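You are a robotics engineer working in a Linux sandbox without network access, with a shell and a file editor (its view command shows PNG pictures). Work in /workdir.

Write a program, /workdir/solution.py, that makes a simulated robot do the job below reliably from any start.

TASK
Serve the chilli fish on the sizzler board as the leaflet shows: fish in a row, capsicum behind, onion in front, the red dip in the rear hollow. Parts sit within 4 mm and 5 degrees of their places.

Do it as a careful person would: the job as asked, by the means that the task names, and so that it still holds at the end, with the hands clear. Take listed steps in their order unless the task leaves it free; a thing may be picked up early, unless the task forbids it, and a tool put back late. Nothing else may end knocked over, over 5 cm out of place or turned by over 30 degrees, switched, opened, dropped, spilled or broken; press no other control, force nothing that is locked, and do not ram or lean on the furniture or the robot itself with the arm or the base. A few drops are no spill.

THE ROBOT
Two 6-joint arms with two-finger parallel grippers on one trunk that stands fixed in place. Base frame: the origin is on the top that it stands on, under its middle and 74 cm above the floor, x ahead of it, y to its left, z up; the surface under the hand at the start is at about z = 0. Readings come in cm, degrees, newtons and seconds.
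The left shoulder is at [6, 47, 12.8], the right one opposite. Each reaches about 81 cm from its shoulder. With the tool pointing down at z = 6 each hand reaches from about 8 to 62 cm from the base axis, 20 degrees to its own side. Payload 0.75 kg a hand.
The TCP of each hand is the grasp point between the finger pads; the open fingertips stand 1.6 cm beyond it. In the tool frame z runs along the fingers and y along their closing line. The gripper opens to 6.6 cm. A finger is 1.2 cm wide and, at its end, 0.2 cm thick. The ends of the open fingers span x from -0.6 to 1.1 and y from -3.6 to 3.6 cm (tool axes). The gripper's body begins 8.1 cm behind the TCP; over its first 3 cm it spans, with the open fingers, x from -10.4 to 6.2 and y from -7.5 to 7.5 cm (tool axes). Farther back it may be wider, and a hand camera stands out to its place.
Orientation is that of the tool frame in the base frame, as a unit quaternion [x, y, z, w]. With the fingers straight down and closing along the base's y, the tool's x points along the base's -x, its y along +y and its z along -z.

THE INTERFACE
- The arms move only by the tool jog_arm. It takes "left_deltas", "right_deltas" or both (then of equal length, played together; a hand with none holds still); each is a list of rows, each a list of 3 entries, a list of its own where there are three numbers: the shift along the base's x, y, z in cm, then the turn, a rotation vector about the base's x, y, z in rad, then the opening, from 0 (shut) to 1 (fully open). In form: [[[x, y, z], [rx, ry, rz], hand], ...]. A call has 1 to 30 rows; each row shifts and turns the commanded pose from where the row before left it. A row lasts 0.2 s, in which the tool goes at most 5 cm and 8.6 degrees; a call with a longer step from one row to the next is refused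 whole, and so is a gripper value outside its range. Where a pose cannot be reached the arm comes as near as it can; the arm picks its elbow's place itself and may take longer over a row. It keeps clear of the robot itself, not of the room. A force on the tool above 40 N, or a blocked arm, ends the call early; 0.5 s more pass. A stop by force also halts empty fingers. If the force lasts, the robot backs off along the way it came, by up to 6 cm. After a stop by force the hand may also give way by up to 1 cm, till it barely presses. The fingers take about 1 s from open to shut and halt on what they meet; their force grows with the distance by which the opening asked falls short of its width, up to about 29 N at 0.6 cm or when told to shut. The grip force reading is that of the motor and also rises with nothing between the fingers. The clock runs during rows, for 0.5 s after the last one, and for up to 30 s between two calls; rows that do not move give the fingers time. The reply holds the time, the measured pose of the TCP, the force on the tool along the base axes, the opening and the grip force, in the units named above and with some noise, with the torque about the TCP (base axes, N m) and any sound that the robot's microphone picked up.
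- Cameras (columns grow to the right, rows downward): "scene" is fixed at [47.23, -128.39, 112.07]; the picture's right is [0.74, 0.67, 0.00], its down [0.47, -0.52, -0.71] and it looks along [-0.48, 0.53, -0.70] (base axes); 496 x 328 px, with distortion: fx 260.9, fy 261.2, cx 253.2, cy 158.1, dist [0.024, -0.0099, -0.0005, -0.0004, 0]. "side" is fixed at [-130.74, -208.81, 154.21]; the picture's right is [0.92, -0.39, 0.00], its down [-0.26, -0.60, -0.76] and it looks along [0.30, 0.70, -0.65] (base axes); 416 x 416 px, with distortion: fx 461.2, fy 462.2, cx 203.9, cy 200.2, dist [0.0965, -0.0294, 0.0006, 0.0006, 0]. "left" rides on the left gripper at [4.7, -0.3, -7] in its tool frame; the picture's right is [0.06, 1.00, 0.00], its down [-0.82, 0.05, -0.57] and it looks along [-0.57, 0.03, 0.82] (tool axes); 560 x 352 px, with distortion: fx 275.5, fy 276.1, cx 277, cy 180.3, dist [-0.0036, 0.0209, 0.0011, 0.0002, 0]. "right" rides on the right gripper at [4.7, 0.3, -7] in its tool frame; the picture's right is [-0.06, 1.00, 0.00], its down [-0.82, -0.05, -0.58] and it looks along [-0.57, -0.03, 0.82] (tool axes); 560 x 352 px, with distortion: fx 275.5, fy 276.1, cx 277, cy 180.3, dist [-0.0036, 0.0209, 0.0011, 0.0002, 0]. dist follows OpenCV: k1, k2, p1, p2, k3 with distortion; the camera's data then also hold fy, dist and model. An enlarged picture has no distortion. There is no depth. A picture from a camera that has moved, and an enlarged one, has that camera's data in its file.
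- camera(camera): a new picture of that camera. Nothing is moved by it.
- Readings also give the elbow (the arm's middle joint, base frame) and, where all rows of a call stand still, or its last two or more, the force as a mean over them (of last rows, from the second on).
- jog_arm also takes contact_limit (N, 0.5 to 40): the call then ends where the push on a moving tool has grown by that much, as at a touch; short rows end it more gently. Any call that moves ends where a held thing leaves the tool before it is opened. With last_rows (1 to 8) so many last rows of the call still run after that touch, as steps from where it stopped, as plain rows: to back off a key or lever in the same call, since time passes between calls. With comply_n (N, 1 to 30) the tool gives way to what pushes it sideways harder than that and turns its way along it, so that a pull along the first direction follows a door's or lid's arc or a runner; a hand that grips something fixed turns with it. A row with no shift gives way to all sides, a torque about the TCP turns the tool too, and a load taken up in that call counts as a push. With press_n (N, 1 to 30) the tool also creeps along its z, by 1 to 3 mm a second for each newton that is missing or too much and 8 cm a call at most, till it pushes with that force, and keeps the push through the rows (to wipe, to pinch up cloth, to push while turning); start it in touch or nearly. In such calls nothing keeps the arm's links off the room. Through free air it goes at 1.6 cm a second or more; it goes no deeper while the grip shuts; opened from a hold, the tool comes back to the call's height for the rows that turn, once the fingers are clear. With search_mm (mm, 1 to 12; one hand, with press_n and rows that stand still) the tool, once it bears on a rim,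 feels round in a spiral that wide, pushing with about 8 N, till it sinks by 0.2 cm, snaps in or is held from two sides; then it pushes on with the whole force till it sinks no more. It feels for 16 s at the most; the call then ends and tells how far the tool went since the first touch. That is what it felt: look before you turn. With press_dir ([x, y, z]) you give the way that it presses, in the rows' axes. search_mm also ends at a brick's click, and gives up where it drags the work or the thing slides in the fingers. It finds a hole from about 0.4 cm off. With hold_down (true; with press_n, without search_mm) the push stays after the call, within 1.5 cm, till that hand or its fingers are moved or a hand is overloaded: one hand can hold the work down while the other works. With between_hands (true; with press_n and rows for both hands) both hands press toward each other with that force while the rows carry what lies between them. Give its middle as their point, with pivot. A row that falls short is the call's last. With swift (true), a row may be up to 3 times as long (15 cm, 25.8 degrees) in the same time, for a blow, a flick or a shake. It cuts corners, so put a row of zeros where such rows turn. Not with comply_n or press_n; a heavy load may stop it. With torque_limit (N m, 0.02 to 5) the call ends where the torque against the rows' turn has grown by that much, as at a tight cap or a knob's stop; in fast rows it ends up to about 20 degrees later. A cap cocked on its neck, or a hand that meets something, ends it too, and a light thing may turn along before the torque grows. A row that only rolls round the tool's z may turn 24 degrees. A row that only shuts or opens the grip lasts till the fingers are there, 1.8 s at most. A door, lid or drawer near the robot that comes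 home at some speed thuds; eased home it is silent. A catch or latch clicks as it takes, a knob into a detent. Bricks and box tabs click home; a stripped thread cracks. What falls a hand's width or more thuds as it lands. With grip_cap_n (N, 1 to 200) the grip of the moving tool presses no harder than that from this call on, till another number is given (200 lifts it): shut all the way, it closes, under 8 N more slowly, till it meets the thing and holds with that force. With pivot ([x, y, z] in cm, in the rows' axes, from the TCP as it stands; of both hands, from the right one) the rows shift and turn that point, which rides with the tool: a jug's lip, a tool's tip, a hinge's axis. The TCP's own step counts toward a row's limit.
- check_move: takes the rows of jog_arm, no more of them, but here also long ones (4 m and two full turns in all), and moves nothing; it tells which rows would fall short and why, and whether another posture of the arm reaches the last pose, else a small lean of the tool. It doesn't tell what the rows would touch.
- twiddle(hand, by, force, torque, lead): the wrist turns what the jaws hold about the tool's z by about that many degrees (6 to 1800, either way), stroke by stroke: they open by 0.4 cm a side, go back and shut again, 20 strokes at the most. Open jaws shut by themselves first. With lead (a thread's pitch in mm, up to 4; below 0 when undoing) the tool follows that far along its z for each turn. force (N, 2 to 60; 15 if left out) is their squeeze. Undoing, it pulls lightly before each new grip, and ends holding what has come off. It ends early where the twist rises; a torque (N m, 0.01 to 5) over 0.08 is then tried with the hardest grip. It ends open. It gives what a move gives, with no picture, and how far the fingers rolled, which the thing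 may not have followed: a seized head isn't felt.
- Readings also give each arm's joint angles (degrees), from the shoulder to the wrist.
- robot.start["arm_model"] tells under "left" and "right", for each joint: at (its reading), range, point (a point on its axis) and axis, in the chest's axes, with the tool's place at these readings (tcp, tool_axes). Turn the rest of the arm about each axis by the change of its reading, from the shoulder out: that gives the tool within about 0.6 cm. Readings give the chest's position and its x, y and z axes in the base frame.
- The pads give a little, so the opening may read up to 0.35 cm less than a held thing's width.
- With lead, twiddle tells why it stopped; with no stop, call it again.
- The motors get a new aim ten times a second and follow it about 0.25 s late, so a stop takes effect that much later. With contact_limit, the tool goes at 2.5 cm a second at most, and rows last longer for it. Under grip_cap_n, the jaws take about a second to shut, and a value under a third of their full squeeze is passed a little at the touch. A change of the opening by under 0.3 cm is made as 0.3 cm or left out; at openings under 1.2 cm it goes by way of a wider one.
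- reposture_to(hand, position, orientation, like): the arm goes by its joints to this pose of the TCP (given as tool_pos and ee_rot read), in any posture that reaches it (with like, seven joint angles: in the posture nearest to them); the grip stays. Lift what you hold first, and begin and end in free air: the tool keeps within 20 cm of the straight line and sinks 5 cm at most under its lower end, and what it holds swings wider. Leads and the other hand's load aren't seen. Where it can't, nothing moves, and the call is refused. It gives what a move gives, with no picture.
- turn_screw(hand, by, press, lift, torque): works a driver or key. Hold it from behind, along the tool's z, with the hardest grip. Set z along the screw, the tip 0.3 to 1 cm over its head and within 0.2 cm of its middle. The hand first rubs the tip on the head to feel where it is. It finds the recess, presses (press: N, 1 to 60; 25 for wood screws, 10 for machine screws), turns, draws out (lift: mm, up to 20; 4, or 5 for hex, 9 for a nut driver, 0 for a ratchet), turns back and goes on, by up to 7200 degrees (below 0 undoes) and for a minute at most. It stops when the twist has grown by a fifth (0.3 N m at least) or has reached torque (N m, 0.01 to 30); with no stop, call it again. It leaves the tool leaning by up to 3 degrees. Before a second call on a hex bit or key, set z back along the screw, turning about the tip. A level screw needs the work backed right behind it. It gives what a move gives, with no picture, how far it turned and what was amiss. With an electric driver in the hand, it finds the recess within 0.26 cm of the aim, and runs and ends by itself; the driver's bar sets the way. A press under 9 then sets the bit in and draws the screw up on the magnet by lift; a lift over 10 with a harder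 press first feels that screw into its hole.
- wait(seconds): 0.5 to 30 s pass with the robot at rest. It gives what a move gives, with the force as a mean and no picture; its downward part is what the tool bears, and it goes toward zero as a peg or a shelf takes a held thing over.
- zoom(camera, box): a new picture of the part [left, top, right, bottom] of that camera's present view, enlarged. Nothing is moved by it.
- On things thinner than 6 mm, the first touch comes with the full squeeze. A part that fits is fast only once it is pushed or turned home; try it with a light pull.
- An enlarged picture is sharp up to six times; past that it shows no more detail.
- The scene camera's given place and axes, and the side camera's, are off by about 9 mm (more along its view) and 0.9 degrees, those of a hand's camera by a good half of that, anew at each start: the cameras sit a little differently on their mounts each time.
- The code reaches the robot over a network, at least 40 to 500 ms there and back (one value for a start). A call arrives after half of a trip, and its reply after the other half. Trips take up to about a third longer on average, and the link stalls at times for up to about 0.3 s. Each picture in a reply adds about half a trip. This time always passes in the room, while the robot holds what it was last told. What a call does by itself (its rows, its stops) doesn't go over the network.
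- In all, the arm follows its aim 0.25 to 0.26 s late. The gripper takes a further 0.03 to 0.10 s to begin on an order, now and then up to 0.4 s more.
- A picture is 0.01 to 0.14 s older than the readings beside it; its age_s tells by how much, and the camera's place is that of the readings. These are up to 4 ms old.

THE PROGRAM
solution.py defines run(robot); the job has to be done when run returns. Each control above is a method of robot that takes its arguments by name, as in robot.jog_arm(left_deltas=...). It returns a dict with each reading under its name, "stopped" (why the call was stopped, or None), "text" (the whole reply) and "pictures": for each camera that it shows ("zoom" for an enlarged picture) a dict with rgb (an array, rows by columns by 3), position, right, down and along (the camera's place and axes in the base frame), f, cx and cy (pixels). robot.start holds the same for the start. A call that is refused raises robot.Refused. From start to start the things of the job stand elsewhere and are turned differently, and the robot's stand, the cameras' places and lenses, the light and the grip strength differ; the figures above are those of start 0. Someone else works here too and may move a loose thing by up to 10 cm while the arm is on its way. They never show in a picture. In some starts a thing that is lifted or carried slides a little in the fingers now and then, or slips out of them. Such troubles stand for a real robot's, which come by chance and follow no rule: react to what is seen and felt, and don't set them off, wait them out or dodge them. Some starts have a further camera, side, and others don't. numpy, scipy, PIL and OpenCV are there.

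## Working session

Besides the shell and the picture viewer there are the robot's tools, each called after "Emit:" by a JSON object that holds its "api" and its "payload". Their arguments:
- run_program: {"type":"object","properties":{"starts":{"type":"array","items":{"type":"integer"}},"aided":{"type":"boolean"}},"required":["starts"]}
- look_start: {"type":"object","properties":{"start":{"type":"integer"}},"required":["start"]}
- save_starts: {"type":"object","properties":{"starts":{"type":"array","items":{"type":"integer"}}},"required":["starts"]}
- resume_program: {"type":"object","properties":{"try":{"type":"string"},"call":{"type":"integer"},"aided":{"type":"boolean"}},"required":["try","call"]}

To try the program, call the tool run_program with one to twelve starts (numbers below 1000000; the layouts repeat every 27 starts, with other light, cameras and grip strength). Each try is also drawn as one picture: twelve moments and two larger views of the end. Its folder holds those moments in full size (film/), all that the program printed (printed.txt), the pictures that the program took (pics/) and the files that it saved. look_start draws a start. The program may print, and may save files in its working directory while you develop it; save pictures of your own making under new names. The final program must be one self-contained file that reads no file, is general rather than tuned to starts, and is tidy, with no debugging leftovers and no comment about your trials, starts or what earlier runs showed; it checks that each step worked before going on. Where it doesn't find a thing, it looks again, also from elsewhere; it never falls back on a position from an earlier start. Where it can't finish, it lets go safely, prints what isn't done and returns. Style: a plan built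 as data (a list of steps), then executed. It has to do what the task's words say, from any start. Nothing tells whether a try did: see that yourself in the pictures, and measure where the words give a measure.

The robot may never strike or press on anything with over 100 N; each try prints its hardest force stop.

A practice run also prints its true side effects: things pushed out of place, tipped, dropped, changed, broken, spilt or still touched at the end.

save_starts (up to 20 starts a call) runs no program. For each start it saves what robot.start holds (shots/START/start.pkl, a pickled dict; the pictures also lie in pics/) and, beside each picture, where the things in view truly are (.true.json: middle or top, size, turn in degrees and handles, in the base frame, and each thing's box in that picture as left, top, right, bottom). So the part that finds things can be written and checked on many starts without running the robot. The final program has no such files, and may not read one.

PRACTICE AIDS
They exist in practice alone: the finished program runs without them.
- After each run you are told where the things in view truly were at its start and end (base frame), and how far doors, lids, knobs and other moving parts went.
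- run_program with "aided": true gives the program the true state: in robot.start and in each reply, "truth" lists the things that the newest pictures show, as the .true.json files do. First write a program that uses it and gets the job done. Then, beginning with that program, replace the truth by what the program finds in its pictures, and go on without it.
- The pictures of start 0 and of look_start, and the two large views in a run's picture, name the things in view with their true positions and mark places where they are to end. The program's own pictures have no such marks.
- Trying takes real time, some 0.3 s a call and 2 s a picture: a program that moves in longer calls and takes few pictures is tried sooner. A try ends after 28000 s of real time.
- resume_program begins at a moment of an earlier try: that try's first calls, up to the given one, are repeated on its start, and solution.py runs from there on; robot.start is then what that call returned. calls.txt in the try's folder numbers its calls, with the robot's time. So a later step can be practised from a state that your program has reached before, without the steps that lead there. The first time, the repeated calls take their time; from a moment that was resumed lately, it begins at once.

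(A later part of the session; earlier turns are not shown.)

```bash
cd /workdir; cat src/45_sight.py src/50_calib.py src/55_kinds.py
```

```text
# ------------------------------------------------------------------ finding and measuring

Match = collections.namedtuple("Match", "points normals pixels expected")
Fit = collections.namedtuple("Fit", "frame share count doubt")


def match_outline(shape, view, frame, reach, blocked=None):
    """Pairs the outline of a shape at a pose with the edges that a view shows near it."""
    points, normals = shape.outline(view, frame)
    visible, found, pixels = find_edges(view, view.colour(shape.colour), place(frame, points), normals, reach, blocked)
    return Match(points[found], normals[found], pixels[found], visible.sum())


def cover(view, clouds):
    """The pixels behind the fingers and behind other things, which are given as convex clouds of points."""
    mask = np.zeros(view.hidden.shape, np.uint8)
    for cloud in clouds:
        if view.local(cloud)[:, 2].mean() > 2:
            cv2.fillConvexPoly(mask, cv2.convexHull(np.int32(np.clip(view.project(cloud), -20000, 20000))), 1)
    return np.maximum(view.hidden, cv2.dilate(mask, np.ones((5, 5), np.uint8)))


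def fit(shape, views, guess, sigma, reach=0.5, others=(), pivot=(0, 0, 0)):
    """The pose at which a shape's outline lies on the edges in some views, within reach cm of a guess.

    sigma tells how far the guess may be off at the shape's pivot: three shifts and three turns (rad).
    The result also tells what share of the outline in view fits, how many of its points are in view,
    and by how many cm a pixel's error could move the pivot sideways.
    """
    frame, about, fringe = guess, pose(pivot), shape.fringe
    scales = [view.focal / np.linalg.norm(view.eye - place(guess, pivot)) for view in views]
    covers = [cover(view, others) for view in views]
    for width in (reach, reach, reach / 2, min(reach / 3, 0.2), 0.12):
        reaches = [max(3, round(width * scale)) for scale in scales]
        matches = [match_outline(shape, view, frame, *rest) for view, *rest in zip(views, reaches, covers)]
        for _ in range(2):
            blocks, errors = [], []
            for view, match in zip(views, matches):
                points = place(frame, match.points)
                slope = view.slope(points, match.normals)
                blocks.append(np.c_[slope, np.cross(points - place(frame, pivot), slope), np.ones(len(points))])
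                errors.append(((view.project(points) - match.pixels) * match.normals).sum(1) + fringe)
            errors = np.concatenate(errors)
            prior = np.r_[offset(guess @ about, frame @ about), fringe - shape.fringe]
            step = robust_step(np.vstack(blocks), errors, max(reaches) / 3, prior, [*sigma, 0.4])
            frame, fringe = shifted(frame @ about, step[:6]) @ inverse(about), fringe + step[6]
    fitting = np.exp(-0.5 * (errors / max(1.3, 0.06 * max(scales))) ** 2)
    jacobian = np.vstack(blocks) * fitting[:, None]
    spread = np.linalg.inv(jacobian.T @ jacobian + np.diag(np.r_[sigma, 0.4] ** -2))[:2, :2]
    count = sum(match.expected for match in matches)
    return Fit(frame, fitting.sum() / max(count, 20), count, np.linalg.norm(spread, 2) ** 0.5)


class Trace:
    """The outline of a thing just as one view showed it. It holds for later views from the same side."""
    fringe = 0.0

    def __init__(self, shape, view, frame, others):
        match = match_outline(shape, view, frame, 4, cover(view, others))
        rays = at_height((match.pixels - view.centre) / view.focal, 1)
        self.points = place(inverse(frame) @ view.frame, rays * view.local(place(frame, match.points))[:, 2:])
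        self.normals, self.colour = match.normals, shape.colour

    def outline(self, view, frame):
        return self.points, self.normals


def edge_strength(shape, views, frame):
    """How clearly an outline shows as an edge, whether the inside is the darker or the lighter."""
    strengths = [0.0]
    for view in views:
        points, normals = shape.outline(view, frame)
        points = place(frame, points)
        steps = np.arange(-4, 4.1)[:, None] * view.focal / np.linalg.norm(view.eye - frame[:3, 3]) / 12
        lines = view.project(points)[:, None] + steps * normals[:, None]
        strengths += list(np.abs(np.diff(sample(view.colour(shape.colour), lines))).max(1)[view.sees(points)])
    return np.percentile(strengths, 35)


class Overhead:
    """A map of one colour seen from above, pieced together from views."""
    cell = 0.4
    grid = np.stack(np.broadcast_arrays(*np.meshgrid(np.arange(8, 62, cell), np.arange(-72, 76, cell)), 0.0), -1)

    def __init__(self, views, colour, heights):
        points = self.grid + np.asarray(heights)[..., None] * UP
        total, self.seen = np.zeros(points.shape[:2]), np.zeros(points.shape[:2])
        for view in views:
            pixels = view.project(points)
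            steep = np.clip(unit(view.eye - points)[..., 2] - 0.45, 0, 1)
            weight = (sample(view.hidden, pixels, 1) < 0.5) * steep ** 4
            total += weight * sample(view.colour(colour), pixels)
            self.seen += weight
        self.value = total / (self.seen + 1e-12)

    def find(self, length, width, yaws, count, border=1.1):
        """The level poses at which the colour best fills a box and not its border, each with its score up to 1."""
        votes = ((2 * self.value - 1) * (self.seen > 1e-7)).astype(np.float32)
        half = int((np.hypot(length, width) / 2 + border) / self.cell) + 2
        grid = np.stack(np.meshgrid(*[np.arange(-half, half + 1) * self.cell] * 2), -1)
        radius, scores = min(length / 2, width / 2, 2.5), []
        for yaw in yaws:
            local = np.abs(grid @ flat(yaw=yaw)[:2, :2]) - [length / 2 - radius, width / 2 - radius]
            beyond = np.linalg.norm(np.maximum(local, 0), axis=-1) + np.minimum(local.max(-1), 0) - radius
            inside, outside = (beyond < 0) & (beyond > -3), (beyond > border / 3) & (beyond < border * 4 / 3)
            kernel = np.float32(inside / inside.sum() - outside / outside.sum()) / 2
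            scores.append(cv2.filter2D(votes, -1, kernel, borderType=cv2.BORDER_CONSTANT))
        best, turns, found = np.max(scores, 0), np.argmax(scores, 0), []
        for _ in range(count):
            spot = np.unravel_index(best.argmax(), best.shape)
            found.append((flat(*self.grid[spot][:2], 0, yaws[turns[spot]]), best[spot]))
            best[np.linalg.norm(self.grid - self.grid[spot], axis=-1) < max(2.6, length / 2)] = -1
        return found


# ------------------------------------------------------------------ calibration

def finger_edges(gap):
    points, tangents = [], []
    for side in (1, -1):
        corners = finger_points(FINGER, gap, side)
        for start, count, low, high in ((0, 20, 0, 0.96), (2, 6, 0.2, 0.8), (3, 24, 0.03, 1)):
            edge = corners[start + 1] - corners[start]
            points.append(corners[start] + np.linspace(low, high, count)[:, None] * edge)
            tangents.append(np.tile(edge * side, (count, 1)))
    return np.vstack(points), np.vstack(tangents)


def calibrate_mount(arm, views):
    """Finds how the camera sits on the hand from the fingers' edges. Tells what share of them fit."""
    points, tangents = finger_edges(views[0].gap)
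    dark = np.min([view.colour("dark") for view in views], axis=0)
    view, nothing = copy.copy(views[0]), np.zeros(dark.shape, np.uint8)
    view.frame = arm.given_mount
    normals, soft = view.normals(points, tangents), cv2.GaussianBlur(dark, (0, 0), 2)
    grid = np.arange(-1.2, 1.21, 0.15)
    shifts = np.stack(np.meshgrid(grid, grid, 1.4 * grid), -1).reshape(-1, 3)
    pixels = view.project(points - shifts[:, None])
    contrast = (sample(soft, pixels - 4 * normals) - sample(soft, pixels + 4 * normals)).sum(1)
    view.frame = moved(view.frame, shifts[contrast.argmax()])
    for reach in (8, 5, 3, 3):
        normals = view.normals(points, tangents)
        visible, found, pixels = find_edges(view, dark, points, normals, reach, nothing)
        for _ in range(3):
            errors = ((view.project(points) - pixels) * normals).sum(1)[found]
            slope = view.slope(points, normals)[found]
            jacobian = -np.c_[slope, np.cross(points[found] - view.eye, slope)]
            step = robust_step(jacobian / 0.5, errors / 0.5, reach / 2, offset(arm.given_mount, view.frame),
                               [0.45] * 3 + [0.007] * 3)
            view.frame = shifted(view.frame, step)
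    arm.mount = view.frame
    return (np.abs(errors) < 1).sum() / max(visible.sum(), 1)


def calibrate_joints(views, board):
    """Fits the arms' joint biases and the board's pose to the board's outline in all views."""
    arms = list({view.arm.side: view.arm for view in views}.values())
    sigma = np.r_[np.tile(np.radians([1.2, 0.7, 0.7, 3, 2, 4]), len(arms)), 5, 5, 0.3]
    for reach in (24, 24, 16, 10, 6, 4, 3):
        matches = [match_outline(BOARD_SHAPE, view, board, reach) for view in views]
        for _ in range(3):
            blocks, errors = [], []
            for view, match in zip(views, matches):
                points = place(board, match.points)
                slope = view.slope(points, match.normals)
                _, joints, axes = view.arm.forward(view.reading + view.arm.bias)
                block = np.zeros((len(points), len(sigma)))
                column = 6 * arms.index(view.arm)
                block[:, column:column + 6] = -(np.cross(axes, points[:, None] - joints) * slope[:, None]).sum(2)
                block[:, -3:] = np.c_[slope[:, :2], np.cross(points - board[:3, 3], slope)[:, 2]]
                blocks.append(block)
                errors.append(((view.project(points) - match.pixels) * match.normals).sum(1))
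            prior = np.r_[np.concatenate([arm.bias for arm in arms]), 0, 0, 0]
            step = robust_step(np.vstack(blocks), np.concatenate(errors), max(reach / 4, 1.0), prior, sigma)
            for arm, change in zip(arms, step[:-3].reshape(-1, 6)):
                arm.bias = arm.bias + change
            board = shifted(board, np.r_[step[-3:-1], 0, 0, 0, step[-1]])
            for view in views:
                view.update()
    shares = [(np.abs(error) < 2).sum() / max(match.expected, 1) for error, match in zip(errors, matches)]
    return board, shares


# ------------------------------------------------------------------ kinds of things and how to take them

TIP = np.array([0.3, 0.0, 1.6])

# How far a finger opens beyond a thing, how far it then keeps from others, and what that costs in a plan.
Room = collections.namedtuple("Room", "opening keep cost")
ROOMS = [Room(0.7, 0.35, 0.0), Room(0.45, 0.2, 0.6), Room(0.27, 0.1, 2.0)]

Grip = collections.namedtuple("Grip", "tool pinch width cost")
Blot = collections.namedtuple("Blot", "colour length width z x")


def hand_cloud(gap, shut):
    """Points on the lower faces of the hand, and where its fingertips pass as they close from gap to shut."""
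    finger = [block(np.linspace(-0.3, 0.95, 4), (shut / 2, (shut + gap) / 4 + 0.1), [TIP[2]])]
    for rise in (0, 0.3, 0.6, 1.0, 1.5, 2.0, 2.7, 3.5, 5.0):
        xs = np.linspace(-0.3 - 0.37 * rise, 0.95 + 0.2 * rise, 4)
        finger += [block(xs, [gap / 2 + 0.2 + 0.43 * rise], [TIP[2] - rise]), block(xs[::3], [gap / 2], [TIP[2] - rise])]
    finger = np.vstack(finger)
    body = block(np.linspace(-10.4, 6.2, 6), np.linspace(-7.5, 7.5, 6), [-8.1])
    return np.vstack([finger, finger * [1, -1, 1], body, block((3, 6.5), (-2.5, 0, 2.5), [-6])])


def pinches(point, yaw, width, tips, cost=0.0, roll=0.0, leans=range(-30, 31, 10)):
    """Grips that close on a point of a thing, along its y turned by yaw and roll, from both sides and leaning.

    tips gives, for some heights of the fingertips over the thing's foot, what they cost in a plan.
    """
    grips = []
    for tip, extra in tips.items():
        pinch = np.r_[point[:2], max(point[2], tip + 0.25)]
        line = flat(*pinch, yaw) @ pose(rotation=turn([np.radians(roll), 0, 0]))
        for lean in leans:
            sine, cosine = np.sin(np.radians(lean)), np.cos(np.radians(lean))
            aside = 0.5 * sine
            depth = (pinch[2] - tip - abs(0.6 * sine) + aside * sine) / cosine
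            pad = TIP + [aside, 0, -depth]
            price = cost + extra + lean ** 2 / (200 if lean > 0 else 150 if roll else 400)
            grips += [Grip(line @ tool_pose((0, 0, 0), side, lean) @ pose(-pad), pinch, width, price) for side in (0, 180)]
    return grips


def layers(points, heights):
    """The outlines of a rounded body, each with the height that it reaches."""
    hulls = [cv2.convexHull(np.float32(points[points[:, 2] >= low, :2]))[:, 0] for low in (0, *heights[:-1])]
    return [at_height(hull, high) for hull, high in zip(hulls, heights)]


class Kind:
    """What is known of a kind of thing.

    shape is its outline in a picture and blot the patch of colour that it is found by. levels are
    its tops and hollows, later ones drawn over earlier ones. bears tells whether others stand on it,
    turns in how many ways it looks the same, and drop from how high it is let go.
    """

    def __init__(self, name, count, shape, blot, levels, grips=(), force=5, bears=False, turns=1, drop=-0.08,
                 brush=0.0, rubs=()):
        self.name, self.count, self.shape, self.blot, self.levels = name, count, shape, blot, levels
        self.grips, self.force, self.bears, self.turns, self.drop = grips, force, bears, turns, drop
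        self.cloud = np.vstack([*levels, *(level * [0.85, 0.85, 0] for level in levels)])
        self.brush, self.rubs = brush, rubs
        self.middle = np.array([blot.x, 0, blot.z])
        self.hands = [np.array([place(grip.tool, hand_cloud(opening(grip, room), grip.width)) for grip in grips])
                      for room in ROOMS]


def opening(grip, room):
    return min(grip.width + 2 * room.opening, FULL_GAP)


def chunk(name, colour, fringe):
    skin = chunk_skin(colour, fringe)
    lengthwise = pinches((0, 0.25, 0.8), 90, 3.6, {0.35: 0, 0.55: 1.0}, 0.2)
    across = pinches((0, 0, 1.4), 0, 2.45, {0.5: 0, 0.85: 0.3, 1.1: 0.8, 1.35: 2.0})
    return Kind(name, 2, skin, Blot("is " + name, 3.3, 2.2, 1.2, 0), layers(skin.points, (1.1, 1.4, 1.7)), lengthwise + across)


def fish():
    skin, tips = fish_skin(), {0.6: 0, 1.0: 0.5, 1.45: 2.0}
    lengthwise = [pinches((0, y, 1.3), 90, 4.55, tips, cost) for y, cost in ((0.2, 0), (-0.2, 0.5), (0.6, 0.7))]
    across = [pinches((x, 0.08, 1.3), 0, 3.3, tips, cost) for x, cost in ((0, 0.2), (-0.6, 0.8), (0.6, 0.8))]
    return Kind("fish", 5, skin, Blot("is fish", 4.2, 3.0, 1.2, 0), layers(skin.points, (1.6, 1.9, 2.2, 2.45)),
                sum(lengthwise + across, []))


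def dip(name, shape):
    return Kind(name + " dip", 1, shape, Blot("is " + name, 4.8, 4.8, 2.7, 0), [at_height(circle(2.8), 3.4)],
                pinches((0, 0, 3.3), 0, 5.6, {2.2: 0}), force=10, turns=24)


# The hollows of the board, as x, y, z and yaw in its frame.
DISH_SEAT = (-4.5, 2.6, 1.4, 0)
SPOON_SEAT = (-4.8, -7.8, 1.4, 0)
HOLLOWS = {"chilli dip": (13.8, 6.8, 1.4, 0), "soy dip": (13.8, -0.2, 1.4, 0), "lime": (13.8, -7.0, 1.4, 0)}

KINDS = {kind.name: kind for kind in [
    Kind("board", 1, BOARD_SHAPE, Blot("is wood", 36.6, 22, 2.0, 0),
         [at_height(rounded_box(36.6, 22, 1.3), 2.0), place(flat(*DISH_SEAT), at_height(rounded_box(22.8, 13.9, 1.5), 0)),
          place(flat(*SPOON_SEAT), at_height(rounded_box(20, 4.4, 1), 0)),
          *(place(flat(*seat), at_height(circle(radius), 0)) for seat, radius in zip(HOLLOWS.values(), (2.3, 2.3, 1.8)))],
         bears=True, turns=2),
    Kind("tray", 2, Patch(rounded_box(24, 30, 1.6), 1.3, "pale"), Blot("is tray", 24, 30, 1.0, 0),
         [at_height(rounded_box(24, 30, 1.6), 1.3), at_height(rounded_box(23.3, 29.3, 1.3), 0.4)], bears=True, turns=2),
    Kind("dish", 1, Leaf(LEAF_EDGE, 0.45, "leaf"), Blot("is leaf", 18.8, 10.2, 0.45, 0),
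         [at_height(rounded_box(26.6, 4.4, 0.5), 2.0), at_height(rounded_box(23.4, 14.5, 2), 2.0),
          at_height(rounded_box(21.7, 12.8, 1.4), 0.45)],
         [grip for wall in (1, -1) for roll, cost in ((18, 0), (10, 3), (2, 7))
          for grip in pinches((0, 6.75 * wall, 1.3), 0, 0.7, {0.55: 0}, cost, -roll * wall, range(-35, 36, 5))],
         force=200, bears=True, drop=0.25, brush=0.45, rubs=[(0, 0), (0, -0.45), (0, 0.4)]),
    dip("chilli", Dip(2.62, "bright red", -0.45)),
    dip("soy", Dip(2.79, "dark", 0.2)),
    chunk("capsicum", "green", -0.5),
    chunk("onion", "purple", -0.3),
    fish(),
    Kind("lime", 1, Patch(circle(1.625), 2.1, "flesh", 0.25), Blot("is lime", 3.9, 3.9, 2.0, 0), [at_height(circle(2.03), 2.1)],
         pinches((0, 0, 1.9), 0, 4.05, {1.1: 0, 1.5: 1.0}), turns=24),
    Kind("spoon", 1, Spoon(), Blot("is handle", 8.6, 1.6, 1.0, 5.03),
         [at_height(rounded_box(6, 0.8, 0.3) + [-2, 0], 1.2), at_height(circle(1.0) * [2.7, 1.9] + [-6.7, 0], 1.2),
          at_height(rounded_box(8.7, 1.35, 0.2) + [5.03, 0], 1.42)],
         [grip for x, cost in ((2.3, 0), (3.8, 1.0)) for grip in pinches((x, 0, 0.9), 0, 1.4, {0.4: 0, 0.75: 1.0, 1.1: 2.5}, cost)],
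         force=15),
]}
```

```bash
cd /workdir; cat src/60_scene.py src/65_route.py src/80_plan.py
```

```text
# ------------------------------------------------------------------ the table and what is on it

class Thing:
    def __init__(self, kind, frame):
        self.kind, self.frame = kind, frame

    def cloud(self):
        return place(self.frame, self.kind.cloud)

    def levels(self):
        return [place(self.frame, level) for level in self.kind.levels]

    def outside(self, spot):
        """How far a spot lies outside of the thing, seen from above; below 0 within it."""
        hull = cv2.convexHull(np.float32(self.cloud()[:, :2]))
        return -cv2.pointPolygonTest(hull, (float(spot[0]), float(spot[1])), True)


class Relief:
    """A map of heights, from the levels of some bodies."""
    cell, corner, size = 0.1, np.array([0.0, -80.0]), (800, 1600)

    def __init__(self, bodies):
        self.maps = {0: np.zeros(self.size, np.float32)}
        for levels in bodies:
            layer = np.zeros(self.size, np.float32)
            for level in levels:
                corners = np.int32((level[:, :2] - self.corner) / self.cell * 16)[:, ::-1]
                cv2.fillConvexPoly(layer, np.ascontiguousarray(corners), float(level[:, 2].max()), shift=4)
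            np.maximum(self.maps[0], layer, out=self.maps[0])

    def top(self, points, keep=0):
        """The greatest height within keep cm of points."""
        if keep not in self.maps:
            width = 2 * round(keep / self.cell) + 1
            self.maps[keep] = cv2.dilate(self.maps[0], cv2.getStructuringElement(cv2.MORPH_ELLIPSE, (width, width)))
        cells = np.clip(np.rint((points[..., :2] - self.corner) / self.cell), 0, np.array(self.size) - 1).astype(int)
        return self.maps[keep][cells[..., 0], cells[..., 1]]


def cloth_levels(views):
    """The outline of the napkin, as something to keep the fingers off."""
    overhead = Overhead(views, "is cloth", 0.5)
    labels, count = ndimage.label(ndimage.binary_opening(closed(np.float32(overhead.value)) > 0.5, iterations=5))
    sizes = np.bincount(labels.ravel())[1:]
    if count == 0 or sizes.max() * overhead.cell ** 2 < 80:
        return []
    return [at_height(cv2.convexHull(np.float32(overhead.grid[labels == sizes.argmax() + 1][:, :2]))[:, 0], 0.9)]


class Scene:
    """The things on the table as last seen, all standing level at the height of what is under them."""

    def __init__(self, views):
        self.things, self.fixtures = [], []
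        for kind in KINDS.values():
            self.find(kind, views)
            if kind.name == "board" and self.things:
                self.fixtures = [self.leaflet_levels(), cloth_levels(views)]

    def all(self, name):
        return [thing for thing in self.things if thing.kind.name == name]

    def one(self, name):
        if not self.all(name):
            raise Trouble("the %s is not to be seen" % name)
        return self.all(name)[0]

    def missing(self):
        return [name for name, kind in KINDS.items() if len(self.all(name)) < kind.count]

    def leaflet_levels(self):
        """The leaflet leans back behind the board: steps that keep the hands out of that space."""
        x, y = self.one("board").frame[:2, 3]
        return [at_height(rounded_box(40, 44, 1) + [x + 36 + 0.72 * z, y], z + 1) for z in range(26)]

    def relief(self, without=None):
        return Relief(self.fixtures + [thing.levels() for thing in self.things if thing is not without])

    def bearers(self, kind):
        """The things that one of a kind may stand on."""
        return [thing for thing in self.things if thing.kind.bears and thing.kind is not kind and kind.grips]

    def bearer_of(self, thing):
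        """What a thing stands on, or else the bearer nearest to it."""
        spot = place(thing.frame, thing.kind.middle)
        return min(self.bearers(thing.kind), key=lambda bearer: (max(bearer.outside(spot), 0), -bearer.frame[2, 3]))

    def standing(self, kind, frame):
        """A pose set level on what lies under it."""
        spread = block((-0.25, 0, 0.25), (-0.25, 0, 0.25), [0]) * [kind.blot.length, kind.blot.width, 0]
        foot = place(frame, kind.middle + spread)
        result = levelled(frame, kind.middle)
        result[2, 3] = np.median(Relief([thing.levels() for thing in self.bearers(kind)]).top(foot))
        return result

    def in_front(self, thing):
        """The clouds of the things that may hide some of a thing."""
        return [other.cloud() for other in self.things
                if other is not thing and other.kind.grips and not (other.kind.bears and thing.kind.grips)]

    def find(self, kind, views):
        """Adds the things of a kind that the views show: first by their colour, then by their outline."""
        blot = kind.blot
        floor = Relief([thing.levels() for thing in self.bearers(kind)]).top(Overhead.grid)
        overhead = Overhead(views, blot.colour, ndimage.median_filter(floor, 7) + blot.z)
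        if not kind.grips:
            sweeps = [range(-135, -45, 3), range(-45, 45, 3)]
        else:
            sweeps = [[0] if kind.turns > 2 else range(0, 180, 5 if blot.length > 6 else 20)]
        candidates = []
        for yaws in sweeps:
            patches = overhead.find(blot.length, blot.width, yaws, kind.count + 8)
            patches = [(frame, score) for frame, score in patches if score > 0.3 and not self.taken(kind, frame)]
            for frame, score in patches[:kind.count + 1]:
                found = self.settle(kind, frame, views)
                note("find", kind.name, "%.2f" % score, frame[:2, 3], "%.2f" % found.share)  #DBG
                if found.share > 0.45:
                    candidates.append((score * found.share, found.frame))
        for _, frame in sorted(candidates, key=lambda candidate: -candidate[0]):
            if len(self.all(kind.name)) < kind.count and not self.taken(kind, frame @ flat(blot.x)):
                self.things.append(Thing(kind, self.standing(kind, frame)))

    def taken(self, kind, patch):
        """Whether a patch of colour belongs to the leaflet, the napkin or a thing already found."""
        spot = patch[:3, 3]
        if self.fixtures and Relief(self.fixtures).top(spot) > (0 if kind.name in ("dish", "lime") else 1):
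            return True
        rivals = [thing for thing in self.things
                  if not thing.kind.bears or thing.kind is kind or (kind.name, thing.kind.name) == ("spoon", "dish")]
        return any(thing.outside(spot) < 0.3 for thing in rivals)

    def settle(self, kind, patch, views):
        """Fits a kind's outline, either way round, to a patch of its colour in the views that show it best."""
        chosen, fits = nearest(views, patch[:3, 3], 3 if kind.grips else 10), []
        for side in (0, 180) if kind.turns == 1 else (0,):
            found = Fit(patch @ flat(yaw=side) @ flat(-kind.blot.x), 0, 0, 0)
            for reach in (1.0, 0.5):
                found = fit(kind.shape, chosen, self.standing(kind, found.frame), (1, 1, 0.1, 0.005, 0.005, 0.3), reach,
                            self.in_front(Thing(kind, patch)), kind.middle)
            fits.append(found)
        if kind.name == "spoon":
            return max(fits, key=lambda found: edge_strength(
                BOWL_SHAPE, nearest(views, place(found.frame, BOWL_SHAPE.points.mean(0))), found.frame))
        return max(fits, key=lambda found: found.share)

    def align(self, view, bearer, spot):
        """Corrects the arm's drift so that, round a spot, a bearer shows where it is known to stand. Gives the doubt."""
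        pivot = place(inverse(bearer.frame), spot)
        found = fit(bearer.kind.shape, [view], bearer.frame, (0.3, 0.3, 0.15, 0.01, 0.01, 0.01), 0.8,
                    self.in_front(bearer), pivot)
        note("   align", bearer.kind.name, "%.2f %d %.2f" % found[1:], offset(bearer.frame @ pose(pivot), found.frame @ pose(pivot)) * [1, 1, 1, 57, 57, 57])  #DBG
        if found.share < 0.4 and found.count > 30 and bearer.kind.name != "tray":
            raise Trouble("the %s is not where it was" % bearer.kind.name)
        if found.share < 0.55:
            return np.inf
        view.arm.drift = bearer.frame @ inverse(found.frame) @ view.arm.drift
        view.update()
        return found.doubt

    def sight(self, thing, view, reach=0.7):
        """Fits a standing thing in a view, near where it was last seen."""
        kind = thing.kind
        sigma = (0.6, 0.6, 0.12, 0.01, 0.01, 0.2 if kind.turns == 1 else 0.001)
        return fit(kind.shape, [view], thing.frame, sigma, reach, self.in_front(thing), kind.middle)


def nearest(views, spot, count=3):
    """The views that show a spot from nearest and most steeply."""
    def merit(view):
        ring = spot + at_height(circle(2.5, 8), 0)
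        return view.sees(ring).mean() ** 2 * unit(view.eye - spot)[2] ** 3 / np.linalg.norm(view.eye - spot)
    return sorted(views, key=merit)[-count:]


# ------------------------------------------------------------------ choosing grips and ways

# A place for a thing: its pose on the bearer that it is measured against, and what using it costs in a plan.
Station = collections.namedtuple("Station", "bearer frame cost")
Leg = collections.namedtuple("Leg", "arm grip start end cost")

LEG_COST = 5.0
BOARD_RESTS = [(9.2, -7.7), (9.6, 8.2)]
TRAY_RESTS = [(x, y) for x in (-7.5, 0, 7.5) for y in (-10, -3.5, 3.5, 10)]


def rests(scene, thing, relief):
    """Free, level places on the board and the trays where a thing can wait for another grip."""
    spots = [(bearer, spot) for bearer in scene.all("board") for spot in BOARD_RESTS]
    spots += [(bearer, spot) for bearer in scene.all("tray") for spot in TRAY_RESTS]
    inside = np.vstack([thing.kind.cloud * share for share in (1.1, 0.7, 0.4)])
    floors, stations = Relief([bearer.levels() for bearer in scene.bearers(thing.kind)]), []
    for bearer, spot in spots:
        for yaw in range(0, 360, 30):
            frame = bearer.frame @ flat(*spot, 0, yaw)
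            frame[2, 3] = floors.top(frame[:3, 3])
            footprint = place(frame, inside)
            even = relief.top(footprint, 0.35).max() - floors.top(place(frame, inside * 0.6)).min() < 0.05
            if even and frame[2, 3] in (np.float32(0.4), 2.0):
                stations.append(Station(bearer, frame, 0.0))
    return stations


def room_costs(kind, frames, grips, relief):
    """For grips on a thing at some poses, the index of the most room that the hand finds; len(ROOMS) for none."""
    rooms = np.full(len(grips), len(ROOMS))
    for index in reversed(range(len(ROOMS))):
        chosen = np.flatnonzero(rooms == index + 1)
        points = kind.hands[index][grips[chosen]] @ frames[chosen, :3, :3].transpose(0, 2, 1) + frames[chosen, None, :3, 3]
        clear = (points[..., 2] + kind.brush > relief.top(points, ROOMS[index].keep) + 0.12).all(1)
        rooms[chosen[clear]] = index
    return rooms


def room_for(kind, frame, grip, relief):
    index = room_costs(kind, frame[None], np.array([[other is grip for other in kind.grips].index(True)]), relief)[0]
    return ROOMS[index] if index < len(ROOMS) else None


def shunned(tools, mishaps, spread=1):
    """A cost on tool poses near those at which something went wrong."""
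    cost = np.zeros(tools.shape[:-2])
    for mishap in mishaps:
        distance = np.linalg.norm(tools[..., :3, 3] - mishap[:3, 3], axis=-1)
        twist = np.linalg.norm(tools[..., :3, :3] - mishap[:3, :3], axis=(-2, -1))
        cost += 2.5 * np.exp(-((distance / 0.7) ** 2 + (twist / 0.4) ** 2) / spread ** 2)
    return cost


def first_leg(scene, arms, thing, goal, mishaps):
    """The first pick and put of the cheapest route that takes a thing to a station, by way of rests if need be."""
    kind, relief = thing.kind, scene.relief(thing)
    turns = [flat(yaw=yaw) for yaw in np.arange(kind.turns) * 360 / kind.turns]
    stations = [Station(None, thing.frame @ spin, np.inf) for spin in turns]
    stations += [goal._replace(frame=goal.frame @ spin) for spin in turns] + rests(scene, thing, relief)
    starts, goals = slice(0, len(turns)), slice(len(turns), 2 * len(turns))
    frames = np.array([station.frame for station in stations])
    tools = frames[:, None] @ np.array([grip.tool for grip in kind.grips])
    costs = np.array([2 * np.maximum(arm.strain(tools), arm.strain(moved(tools, 5 * UP))) for arm in arms])
    where, which = np.nonzero(np.isfinite(costs).any(0))
    rooms = np.concatenate([room_costs(kind, frames[where[first:first + 500]], which[first:first + 500], relief)
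                            for first in range(0, len(where) + 1, 500)])
    costs[:, where, which] += np.array([room.cost for room in ROOMS] + [np.inf])[rooms]
    costs += shunned(tools, mishaps) + [grip.cost / 2 + LEG_COST / 2 for grip in kind.grips]
    extra = np.array([station.cost for station in stations])
    to_go = np.full(len(stations), np.inf)
    for _ in range(4):
        to_go[goals] = 0
        onward = costs + (to_go + extra)[:, None]
        to_go = (costs + onward.min(1, keepdims=True)).min((0, 2))
    total = costs[:, starts] + onward.min(1, keepdims=True)
    arm, start, grip = np.unravel_index(total.argmin(), total.shape)
    return Leg(arms[arm], kind.grips[grip], frames[start], stations[onward[arm, :, grip].argmin()], total.min())


# ------------------------------------------------------------------ the plan

# What goes on what, its seat there (x, y, z, yaw), and how many cm and degrees it may be off.
Step = collections.namedtuple("Step", "what on seat shift twist")

PLAN = [
    Step("dish", "board", DISH_SEAT, 0.2, 1.2),
    *(Step("fish", "dish", (4.1 * slot, 0, 0.45, 90), 0.2, 2.5) for slot in range(-2, 3)),
    *(Step("capsicum", "dish", (x, 4.1, 0.45, 0), 0.2, 2.5) for x in (-4.5, 4.5)),
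    *(Step("onion", "dish", (x, -4.1, 0.45, 0), 0.2, 2.5) for x in (-4.5, 4.5)),
    *(Step(dip, "board", HOLLOWS[dip], 0.2, 2.5) for dip in ("soy dip", "chilli dip")),
    Step("spoon", "board", SPOON_SEAT, 0.2, 2.0),
    Step("lime", "board", HOLLOWS["lime"], 0.2, 2.5),
]


def run(robot):
    waiter = Waiter(robot)
    for stage in (lambda: waiter.work(PLAN), waiter.leave):
        try:
            stage()
        except (Trouble, robot.Refused) as trouble:
            print("Cannot go on:", trouble)
    for step in PLAN:
        if step not in waiter.served:
            print("Not done: %s on the %s at (%.1f, %.1f)" % (step.what, step.on, *step.seat[:2]))
```

```bash
cd /workdir; cat src/70_work.py
```

```text
# ------------------------------------------------------------------ the work

# Places for the hands, as x, y to the hand's own side, yaw toward that side, and lean.
PARK = (26, 40, 0, 0)
SURVEYS = [[(22, 12, 0, -12), (38, 16, 0, -6), (41, 34, 0, -6), (24, 32, 0, -12), (25, 52, 0, -12), (41, 52, 0, -6)],
           [(32, 58, 0, -12), (34, 46, 70, -6), (34, 42, -70, -6), (32, 24, -90, -6), (30, 8, -90, -6), (30, 6, 0, -6)]]
# Where the hands look at the board from, as x, y to the hand's own side and z, to calibrate the joints.
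BOARD_LOOKS = [(-4, 36, 14), (2, 28, 24), (10, 24, 16), (0, 10, 14), (-14, 6, 13), (-12, 18, 25), (-18, 24, 13)]


def slide_of(tool):
    """The way up that runs along the fingers' faces."""
    return unit(UP - tool[2, 1] * tool[:3, 1])


class Load:
    """A thing in hand. Its hold is its pose in the tool frame, and its origin where it was taken from."""

    def __init__(self, arm, thing, grip, shape):
        self.arm, self.thing, self.grip, self.shape, self.origin = arm, thing, grip, shape, thing.frame
        self.hold = self.first_hold = inverse(arm.pose) @ thing.frame

    def cloud(self):
        return place(self.hold, self.thing.kind.cloud)

    def guesses(self, tool):
        """Poses that the thing may have now: as it was taken, as last seen, slid down, or swung about the pinch."""
        pinch, frame = self.grip.pinch, tool @ self.hold
        sag = unit(np.cross(place(frame, self.thing.kind.cloud.mean(0)) - place(frame, pinch), -UP))
        swung = [shifted(frame @ pose(pinch), np.r_[0, 0, 0, sag * np.radians(angle)]) @ pose(-pinch)
                 for angle in (7, 14, -7, 21, -14, 28, -21, 35)]
        guesses = [tool @ self.first_hold, frame, moved(frame, -0.6 * slide_of(tool)), *swung]
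        return guesses[1:] if self.thing.kind.bears else guesses

    def measure(self, view):
        """Takes up how the thing lies between the fingers."""
        kind, fits = self.thing.kind, []
        if self.arm.gap < max(self.grip.width - 1.2, 0.15):
            raise Trouble("the %s has left the fingers" % kind.name)
        sigma = ((0.1, 0.1, 0.1, 0.08, 0.08, 0.03) if kind.bears else
                 (0.2, 0.2, 0.2, 0.04, 0.04, 0.04 if kind.turns == 1 else 0.001))
        for guess in self.guesses(view.tool):
            fits.append(fit(self.shape, [view], guess, sigma, 0.7, (), self.grip.pinch))
            if fits[-1].share > 0.75:
                break
        found = max(fits, key=lambda found: found.share)
        note("   feel", len(fits), "%.2f %d %.2f" % found[1:], offset(view.tool @ self.first_hold @ pose(self.grip.pinch), found.frame @ pose(self.grip.pinch)) * [1, 1, 1, 57, 57, 57], "tilt %.1f gap %.2f" % (tilt_of(found.frame), self.arm.gap), truly(view, self.thing, found.frame))  #DBG
        if found.share < 0.4:
            raise Trouble("the %s does not lie in the fingers as it should" % kind.name)
        self.hold, self.thing.frame = inverse(view.tool) @ found.frame, found.frame

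    def setting(self, frame):
        """The tool pose that sets the thing down at a pose, and how much higher it first touches."""
        kind, held = self.thing.kind, frame @ self.grip.tool @ self.hold
        level = levelled(held, self.grip.pinch)
        if kind.turns > 1:
            return moved(held @ inverse(self.hold), frame[:3, 3] - level[:3, 3]), 0.0
        return frame @ inverse(level) @ held @ inverse(self.hold), level[2, 3] - place(held, kind.cloud)[:, 2].min()


class Waiter:
    """Serves things with both arms, one arm at a time."""

    def __init__(self, robot):
        self.arms = [Arm(robot, side) for side in ("left", "right")]
        self.scene, self.load = None, None
        self.served = {}            # the steps that are done, each with its thing
        self.aim = np.eye(4)        # the tool pose last tried
        self.mishaps = []           # the tool poses at which something went wrong
        self.moves = 0

    # Looking round.

    def stand(self, arm, x, y, yaw, lean):
        arm.drift = np.eye(4)
        goal = tool_pose((x, arm.sign * y, 23), arm.sign * yaw, lean)
        if self.scene is None:
            arm.follow([arm.drawn_in(tool) for tool in arm.way(goal, 3.0)[1:]])
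        else:
            self.travel(arm, goal)

    def park(self, arm):
        if apart(arm.pose, flat(PARK[0], arm.sign * PARK[1])) > 3:
            self.stand(arm, *PARK)

    def sweep(self, places):
        views = []
        for arm, other in (self.arms, self.arms[::-1]):
            self.park(other)
            for spot in places:
                self.stand(arm, *spot)
                arm.open()
                views.append(arm.look())
        return views

    def calibrate(self):
        """Finds how the cameras sit and how far the joints' readings are off, and takes in the scene."""
        views = self.sweep(SURVEYS[0])
        for arm in self.arms:
            share = calibrate_mount(arm, [view for view in views if view.arm is arm])
            note("mount", arm.side, "%.2f" % share)  #DBG
            if share < 0.6:
                raise Trouble("the %s camera does not show the fingers as it should" % arm.side)
        for view in views:
            view.update()
        board, score = Overhead(views, "is wood", 2.0).find(36.6, 22, range(-180, 0, 3), 1)[0]
        if score < 0.3:
            raise Trouble("the board is not to be seen")
        for arm, other in (self.arms[::-1], self.arms):
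            self.park(other)
            for x, y, z in BOARD_LOOKS:
                spot, target = place(flat(*board[:3, 3]), [(x, arm.sign * y, z), (0, arm.sign * 4, 2)])
                toward = target - spot
                lean = np.clip(np.degrees(np.arctan2(np.hypot(*toward[:2]) + 4, 7 - toward[2])) - 28, -12, 15)
                goal = arm.drawn_in(tool_pose(spot, np.degrees(np.arctan2(toward[1], toward[0])), lean))
                if arm.strain(moved(goal, -0.5 * UP)) <= 1 or arm.strain(goal) <= 1:
                    arm.follow([arm.drawn_in(tool) for tool in arm.way(goal, 3.0)[1:]])
                    views.append(arm.look())
        board, shares = calibrate_joints(views, board)
        note("board", board[:2, 3], yaw_of(board), np.array(shares), *(np.degrees(arm.bias) for arm in self.arms))  #DBG
        if np.median(shares) < 0.6:
            raise Trouble("the views of the board do not agree")
        self.survey(views)

    def survey(self, views=None):
        """Takes in the whole scene anew; looks again from elsewhere if something is missing."""
        views = views or self.sweep(SURVEYS[0])
        self.scene = Scene(views)
        if self.scene.missing():
            self.scene = Scene(views + self.sweep(SURVEYS[1]))
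        note("SURVEY, missing", self.scene.missing())  #DBG
        done, self.served = self.served, {}
        for step in done:
            for thing in self.scene.all(step.what):
                if self.scene.all(step.on) and apart(thing.frame, self.goal(step).frame) < 1:
                    self.served[step] = thing

    def align(self, view, bearer, spot):
        """Aligns a view with a bearer round a spot; a served dish helps with the board. Gives the doubt."""
        for dish in self.scene.all("dish"):
            if bearer.kind.name == "board" and dish in self.served.values():
                self.scene.align(view, dish, spot)
        return self.scene.align(view, bearer, spot)

    def watch(self, arm, thing, known=False):
        """Measures a standing thing and its neighbours from where the hand is. Gives the view and the doubt.

        If the thing's place is known already, it is the arm's drift that is corrected by it.
        """
        kind, view, bearer = thing.kind, arm.look(), self.scene.bearer_of(thing)
        spot = place(thing.frame, kind.middle)
        doubt = self.align(view, bearer, spot)
        found = self.scene.sight(thing, view)
        note("   watch", kind.name, "%.2f %d %.2f" % found[1:], found.frame[:3, 3], "%.1f" % yaw_of(found.frame), truly(view, thing, found.frame))  #DBG
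        if found.share < (0.45 if known else 0.55):
            if known and found.count < 22:
                return view, np.inf
            raise Trouble("the %s is not where it was" % kind.name)
        seen = place(found.frame, kind.middle)
        if not known:
            thing.frame = self.scene.standing(kind, found.frame)
        elif abs(wrap(yaw_of(found.frame) - yaw_of(thing.frame))) > 3:
            thing.frame = flat(*spot, yaw_of(found.frame)) @ pose(-kind.middle)
        on_tray = bearer.kind.name == "tray"
        arm.drift = moved(arm.drift, (place(thing.frame, kind.middle) - seen) * [1, 1, on_tray or np.isinf(doubt)])
        view.update()
        for other in self.scene.things:
            if other not in (thing, *self.served.values()) and not other.kind.bears and other.outside(spot) < 6:
                near = self.scene.sight(other, view, 0.4)
                if near.share > 0.55:
                    other.frame = self.scene.standing(other.kind, near.frame)
        return view, 0.0 if on_tray else max(found.doubt, doubt)

    def viewpoint(self, thing, tried):
        """An arm and a tool pose for a steep view of a thing, unlike those tried."""
        length, width, _ = np.ptp(thing.kind.cloud, axis=0)
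        spot = place(thing.frame, thing.kind.cloud.mean(0) * [1, 1, 0] + UP)
        back, choices = (12 + 0.6 * length) * np.array([-0.3, 0, 0.95]), []
        for arm in self.arms:
            for yaw in range(0, 360, 15):
                for lean in (0, -8, 10, 20, 30):
                    tool = tool_pose(spot, yaw, lean) @ pose(-arm.mount[:3, 3] - back)
                    way = np.linalg.norm(offset(arm.pose, tool) * [1, 1, 1, 10, 10, 10])
                    endwise = (length - width) / 4 * abs(np.cos(np.radians(yaw - yaw_of(thing.frame))))
                    cost = 2 * arm.strain(tool) + abs(lean + 3) / 15 + way / 25 + endwise
                    choices.append((cost + shunned(tool, self.mishaps + tried, 4), arm, tool))
        cost, arm, tool = min(choices, key=lambda choice: choice[0])
        if np.isinf(cost):
            raise Trouble("the %s is out of reach" % thing.kind.name)
        return arm, tool

    def inspect(self, thing):
        """Brings a hand's camera over a thing and measures it; looks from elsewhere if that leaves doubt."""
        tried = []
        for _ in range(3):
            arm, self.aim = self.viewpoint(thing, tried)
            self.take_over(arm)
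            self.travel(arm, self.aim)
            arm.open()
            if self.watch(arm, thing)[1] < 0.09:
                return
            tried.append(self.aim)

    # Moving.

    def take_over(self, arm):
        for other in self.arms:
            if other is not arm:
                self.park(other)

    def travel(self, arm, goal, step=2.5):
        """Takes the hand and what it holds to a pose, or as near above it as keeps them clear of everything."""
        points, margin = hand_cloud(arm.gap, arm.gap), 1.5
        if self.load:
            points, margin = np.vstack([points, self.load.cloud()]), 1.0
        relief = self.scene.relief(self.load and self.load.thing)
        tools = arm.way(goal, step)
        lifts = []
        for tool in tools:
            spots = place(arm.drawn_in(moved(tool, 3 * UP)), points) - 3 * UP
            lifts.append(max((relief.top(spots, 1.2) + margin - spots[:, 2]).max(), 0))
        lifts = ndimage.maximum_filter1d(lifts, 3)
        if lifts[0] > 0.3:
            arm.follow(arm.way(arm.drawn_in(moved(tools[0], lifts[0] * UP)), 1.5)[1:])
        if apart(arm.pose, goal) > 8:
            arm.drift = np.eye(4)
        tools = [arm.drawn_in(moved(tool, lift * UP)) for tool, lift in zip(tools, lifts)]
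        arm.follow(tools[1:])
        if arm.miss(tools[-1]) > 0.8:
            arm.go(tools[-1], within=0.8)

    def pick(self, arm, thing, grip):
        kind = thing.kind
        self.aim = thing.frame @ grip.tool
        self.take_over(arm)
        self.travel(arm, self.aim @ pose((0, 0, -6)))
        self.watch(arm, thing, known=True)
        room = room_for(kind, thing.frame, grip, self.scene.relief(thing))
        if room is None:
            raise Trouble("there is no room for the fingers at the %s" % kind.name)
        arm.set_gap(opening(grip, room))
        above = kind.cloud[:, 2].max() + 0.5 - place(grip.tool, TIP)[2]
        for height, step in ((max(above, 1.5), 1.5), (0, 0.6)):
            tool = thing.frame @ grip.tool
            arm.go(moved(tool, height * slide_of(tool)), step, 0.12, 2)
            view, _ = self.watch(arm, thing, known=True)
        shape = kind.shape if kind.bears else Trace(kind.shape, view, thing.frame, self.scene.in_front(thing))
        self.aim = thing.frame @ grip.tool
        note("  at", room, offset(arm.pose, self.aim), arm.force)  #DBG
        if arm.miss(self.aim) > 0.15:
            arm.go(self.aim, 0.3, 0.1, 1)
        if arm.pose[2, 3] - self.aim[2, 3] > 0.3:
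            raise Trouble("the fingers do not get down beside the %s" % kind.name)
        arm.set_gap(0, grip_cap_n=kind.force)
        note("  shut", arm.gap, grip.width, arm.reply[arm.side + "_finger_force"])  #DBG
        if not max(grip.width - 0.75, 0.2) < arm.gap < grip.width + 0.35:
            raise Trouble("the fingers did not close on the %s as they should" % kind.name)
        self.load = Load(arm, thing, grip, shape)
        lever = np.linalg.norm(kind.cloud - grip.pinch, axis=1).max()
        arm.go(arm.drawn_in(moved(arm.pose, (0.8 + 0.3 * lever) * UP)), 0.8)
        self.load.measure(arm.look())

    def put(self, station):
        load, frame = self.load, station.frame
        arm, thing, grip = load.arm, load.thing, load.grip
        self.aim = frame @ grip.tool
        self.travel(arm, load.setting(frame)[0])
        for stage in ("over", "near", "down"):
            view = arm.look()
            load.measure(view)
            if apart(load.origin, frame) > 1.5 or abs(wrap(yaw_of(load.origin) - yaw_of(frame))) > 20:
                self.align(view, station.bearer, place(frame, grip.pinch * [1, 1, 0]))
            tool, touch = load.setting(frame)
            note("  put", stage, offset(arm.pose, tool) * [1, 1, 1, 57, 57, 57], "%.2f" % touch)  #DBG
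            if stage == "over":
                arm.go(arm.drawn_in(moved(tool, max(arm.pose[2, 3] - tool[2, 3], touch + 1) * UP)), 1.0, 0.15, 2)
            elif stage == "near":
                arm.go(moved(tool, (touch + 0.85) * UP), 0.8, 0.08, 3)
            else:
                if arm.miss(moved(tool, (arm.pose[2, 3] - tool[2, 3]) * UP)) > 0.08:
                    arm.go(moved(tool, (touch + 0.8) * UP), 0.3, 0.06, 2)
                for rub in thing.kind.rubs:
                    arm.follow(arm.way(moved(tool, frame[:3, :2] @ rub + thing.kind.drop * UP), 0.25)[1:], 3)
                    note("  rub", offset(arm.pose, tool) * [1, 1, 1, 57, 57, 57], arm.force)  #DBG
                arm.go(moved(tool, thing.kind.drop * UP), 0.4, 0.15, 1 if thing.kind.rubs else 2)
        note("  set", offset(arm.pose, tool) * [1, 1, 1, 57, 57, 57], arm.force)  #DBG
        room = room_for(thing.kind, frame, grip, self.scene.relief(thing)) or ROOMS[-1]
        arm.set_gap(max(opening(grip, room), arm.gap + 0.6))
        thing.frame, self.load = frame, None
        arm.follow(arm.way(moved(arm.pose, 2.8 * slide_of(arm.pose)), 0.6)[1:])

    def let_go(self):
        """After trouble: sets down what is still held where it came from, and lifts the hands clear."""
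        if self.load and self.load.arm.gap > 0.2:
            arm, tool = self.load.arm, self.load.setting(self.load.origin)[0]
            with contextlib.suppress(Trouble):
                self.travel(arm, tool)
                arm.go(tool, 0.5, 0.3, 1)
        if self.load:
            self.load.thing.frame, self.load = self.load.origin, None
        for arm in self.arms:
            if arm.pose[2, 3] < 15:
                arm.set_gap(max(arm.grip * FULL_GAP, arm.gap + 0.6))
                arm.follow([arm.drawn_in(tool) for tool in arm.way(moved(arm.pose, 5 * slide_of(arm.pose)), 1.0)[1:]])

    # Serving.

    def goal(self, step):
        bearer = self.scene.one(step.on)
        return Station(bearer, bearer.frame @ flat(*step.seat), 0.0)

    def choose(self, step):
        """The thing for a step: the one at its place, or else the loose one that is easiest to bring there."""
        goal = self.goal(step)
        loose = [thing for thing in self.scene.all(step.what) if thing not in self.served.values()]
        if not loose:
            raise Trouble("no %s is to be seen" % step.what)
        near = min(loose, key=lambda thing: apart(thing.frame, goal.frame))
        if len(loose) == 1 or apart(near.frame, goal.frame) < 3.5:
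            return near
        return min(loose, key=lambda thing: first_leg(self.scene, self.arms, thing, goal, self.mishaps).cost
                   + apart(thing.frame, goal.frame) / 50)

    def serve(self, step, slack):
        """Brings a thing to its place and checks it there; slack widens what is let pass."""
        thing = self.choose(step)
        for moves in range(7):
            self.inspect(thing)
            goal = self.goal(step)
            shift = apart(thing.frame, goal.frame)
            twist = abs(wrap(yaw_of(thing.frame) - yaw_of(goal.frame))) * (thing.kind.turns == 1)
            note("CHECK", step.what, moves, "%.2f %.1f" % (shift, twist), "t=%d" % self.arms[0].reply["t"], verdict(step))  #DBG
            ease = min(1 + slack + 0.2 * max(moves - 2, 0), 1.7)
            if shift < ease * step.shift and twist < ease * step.twist:
                self.served[step] = thing
                return
            leg = first_leg(self.scene, self.arms, thing, goal, self.mishaps)
            if np.isinf(leg.cost):
                raise Trouble("there is no way to bring the %s to its place" % step.what)
            note("LEG", leg.arm.side, leg.grip.pinch, leg.grip.width, "tip %.2f lean %d" % (place(leg.grip.tool, TIP)[2], np.degrees(np.arcsin(leg.grip.tool[2, 0]))), "cost %.1f" % leg.cost, leg.start[:2, 3], "->", leg.end.frame[:3, 3], "%d" % yaw_of(leg.end.frame))  #DBG
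            thing.frame = leg.start
            self.moves += 1
            self.pick(leg.arm, thing, leg.grip)
            self.put(leg.end)
            if thing.kind.bears and apart(leg.start, leg.end.frame) > 1.5:
                self.survey()
                thing = self.choose(step)
        raise Trouble("the %s does not stay in its place" % step.what)

    def go_through(self, plan, slack):
        """Does or checks each step of a plan in its order. After trouble it looks round and goes on from there."""
        self.served, failures = {}, collections.Counter()
        while True:
            ready = ["board"] + [step.what for step in self.served]
            steps = [step for step in plan if step not in self.served and step.on in ready and failures[step] < 4]
            if not steps or not self.served and steps[0] is not plan[0]:
                return
            try:
                self.serve(steps[0], slack)
            except Trouble as trouble:
                note("TROUBLE", steps[0].what, trouble)  #DBG
                failures[steps[0]] += 1
                self.mishaps.append(self.aim)
                self.let_go()
                self.survey()

    def work(self, plan):
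        """Goes through a plan till a whole round finds everything in its place."""
        self.calibrate()
        for slack in (0, 0.6, 0.7, 0.7):
            before = self.moves
            note("ROUND", slack)  #DBG
            self.go_through(plan, slack)
            if self.moves == before:
                return

    def leave(self):
        self.let_go()
        for arm in self.arms:
            self.park(arm)
```

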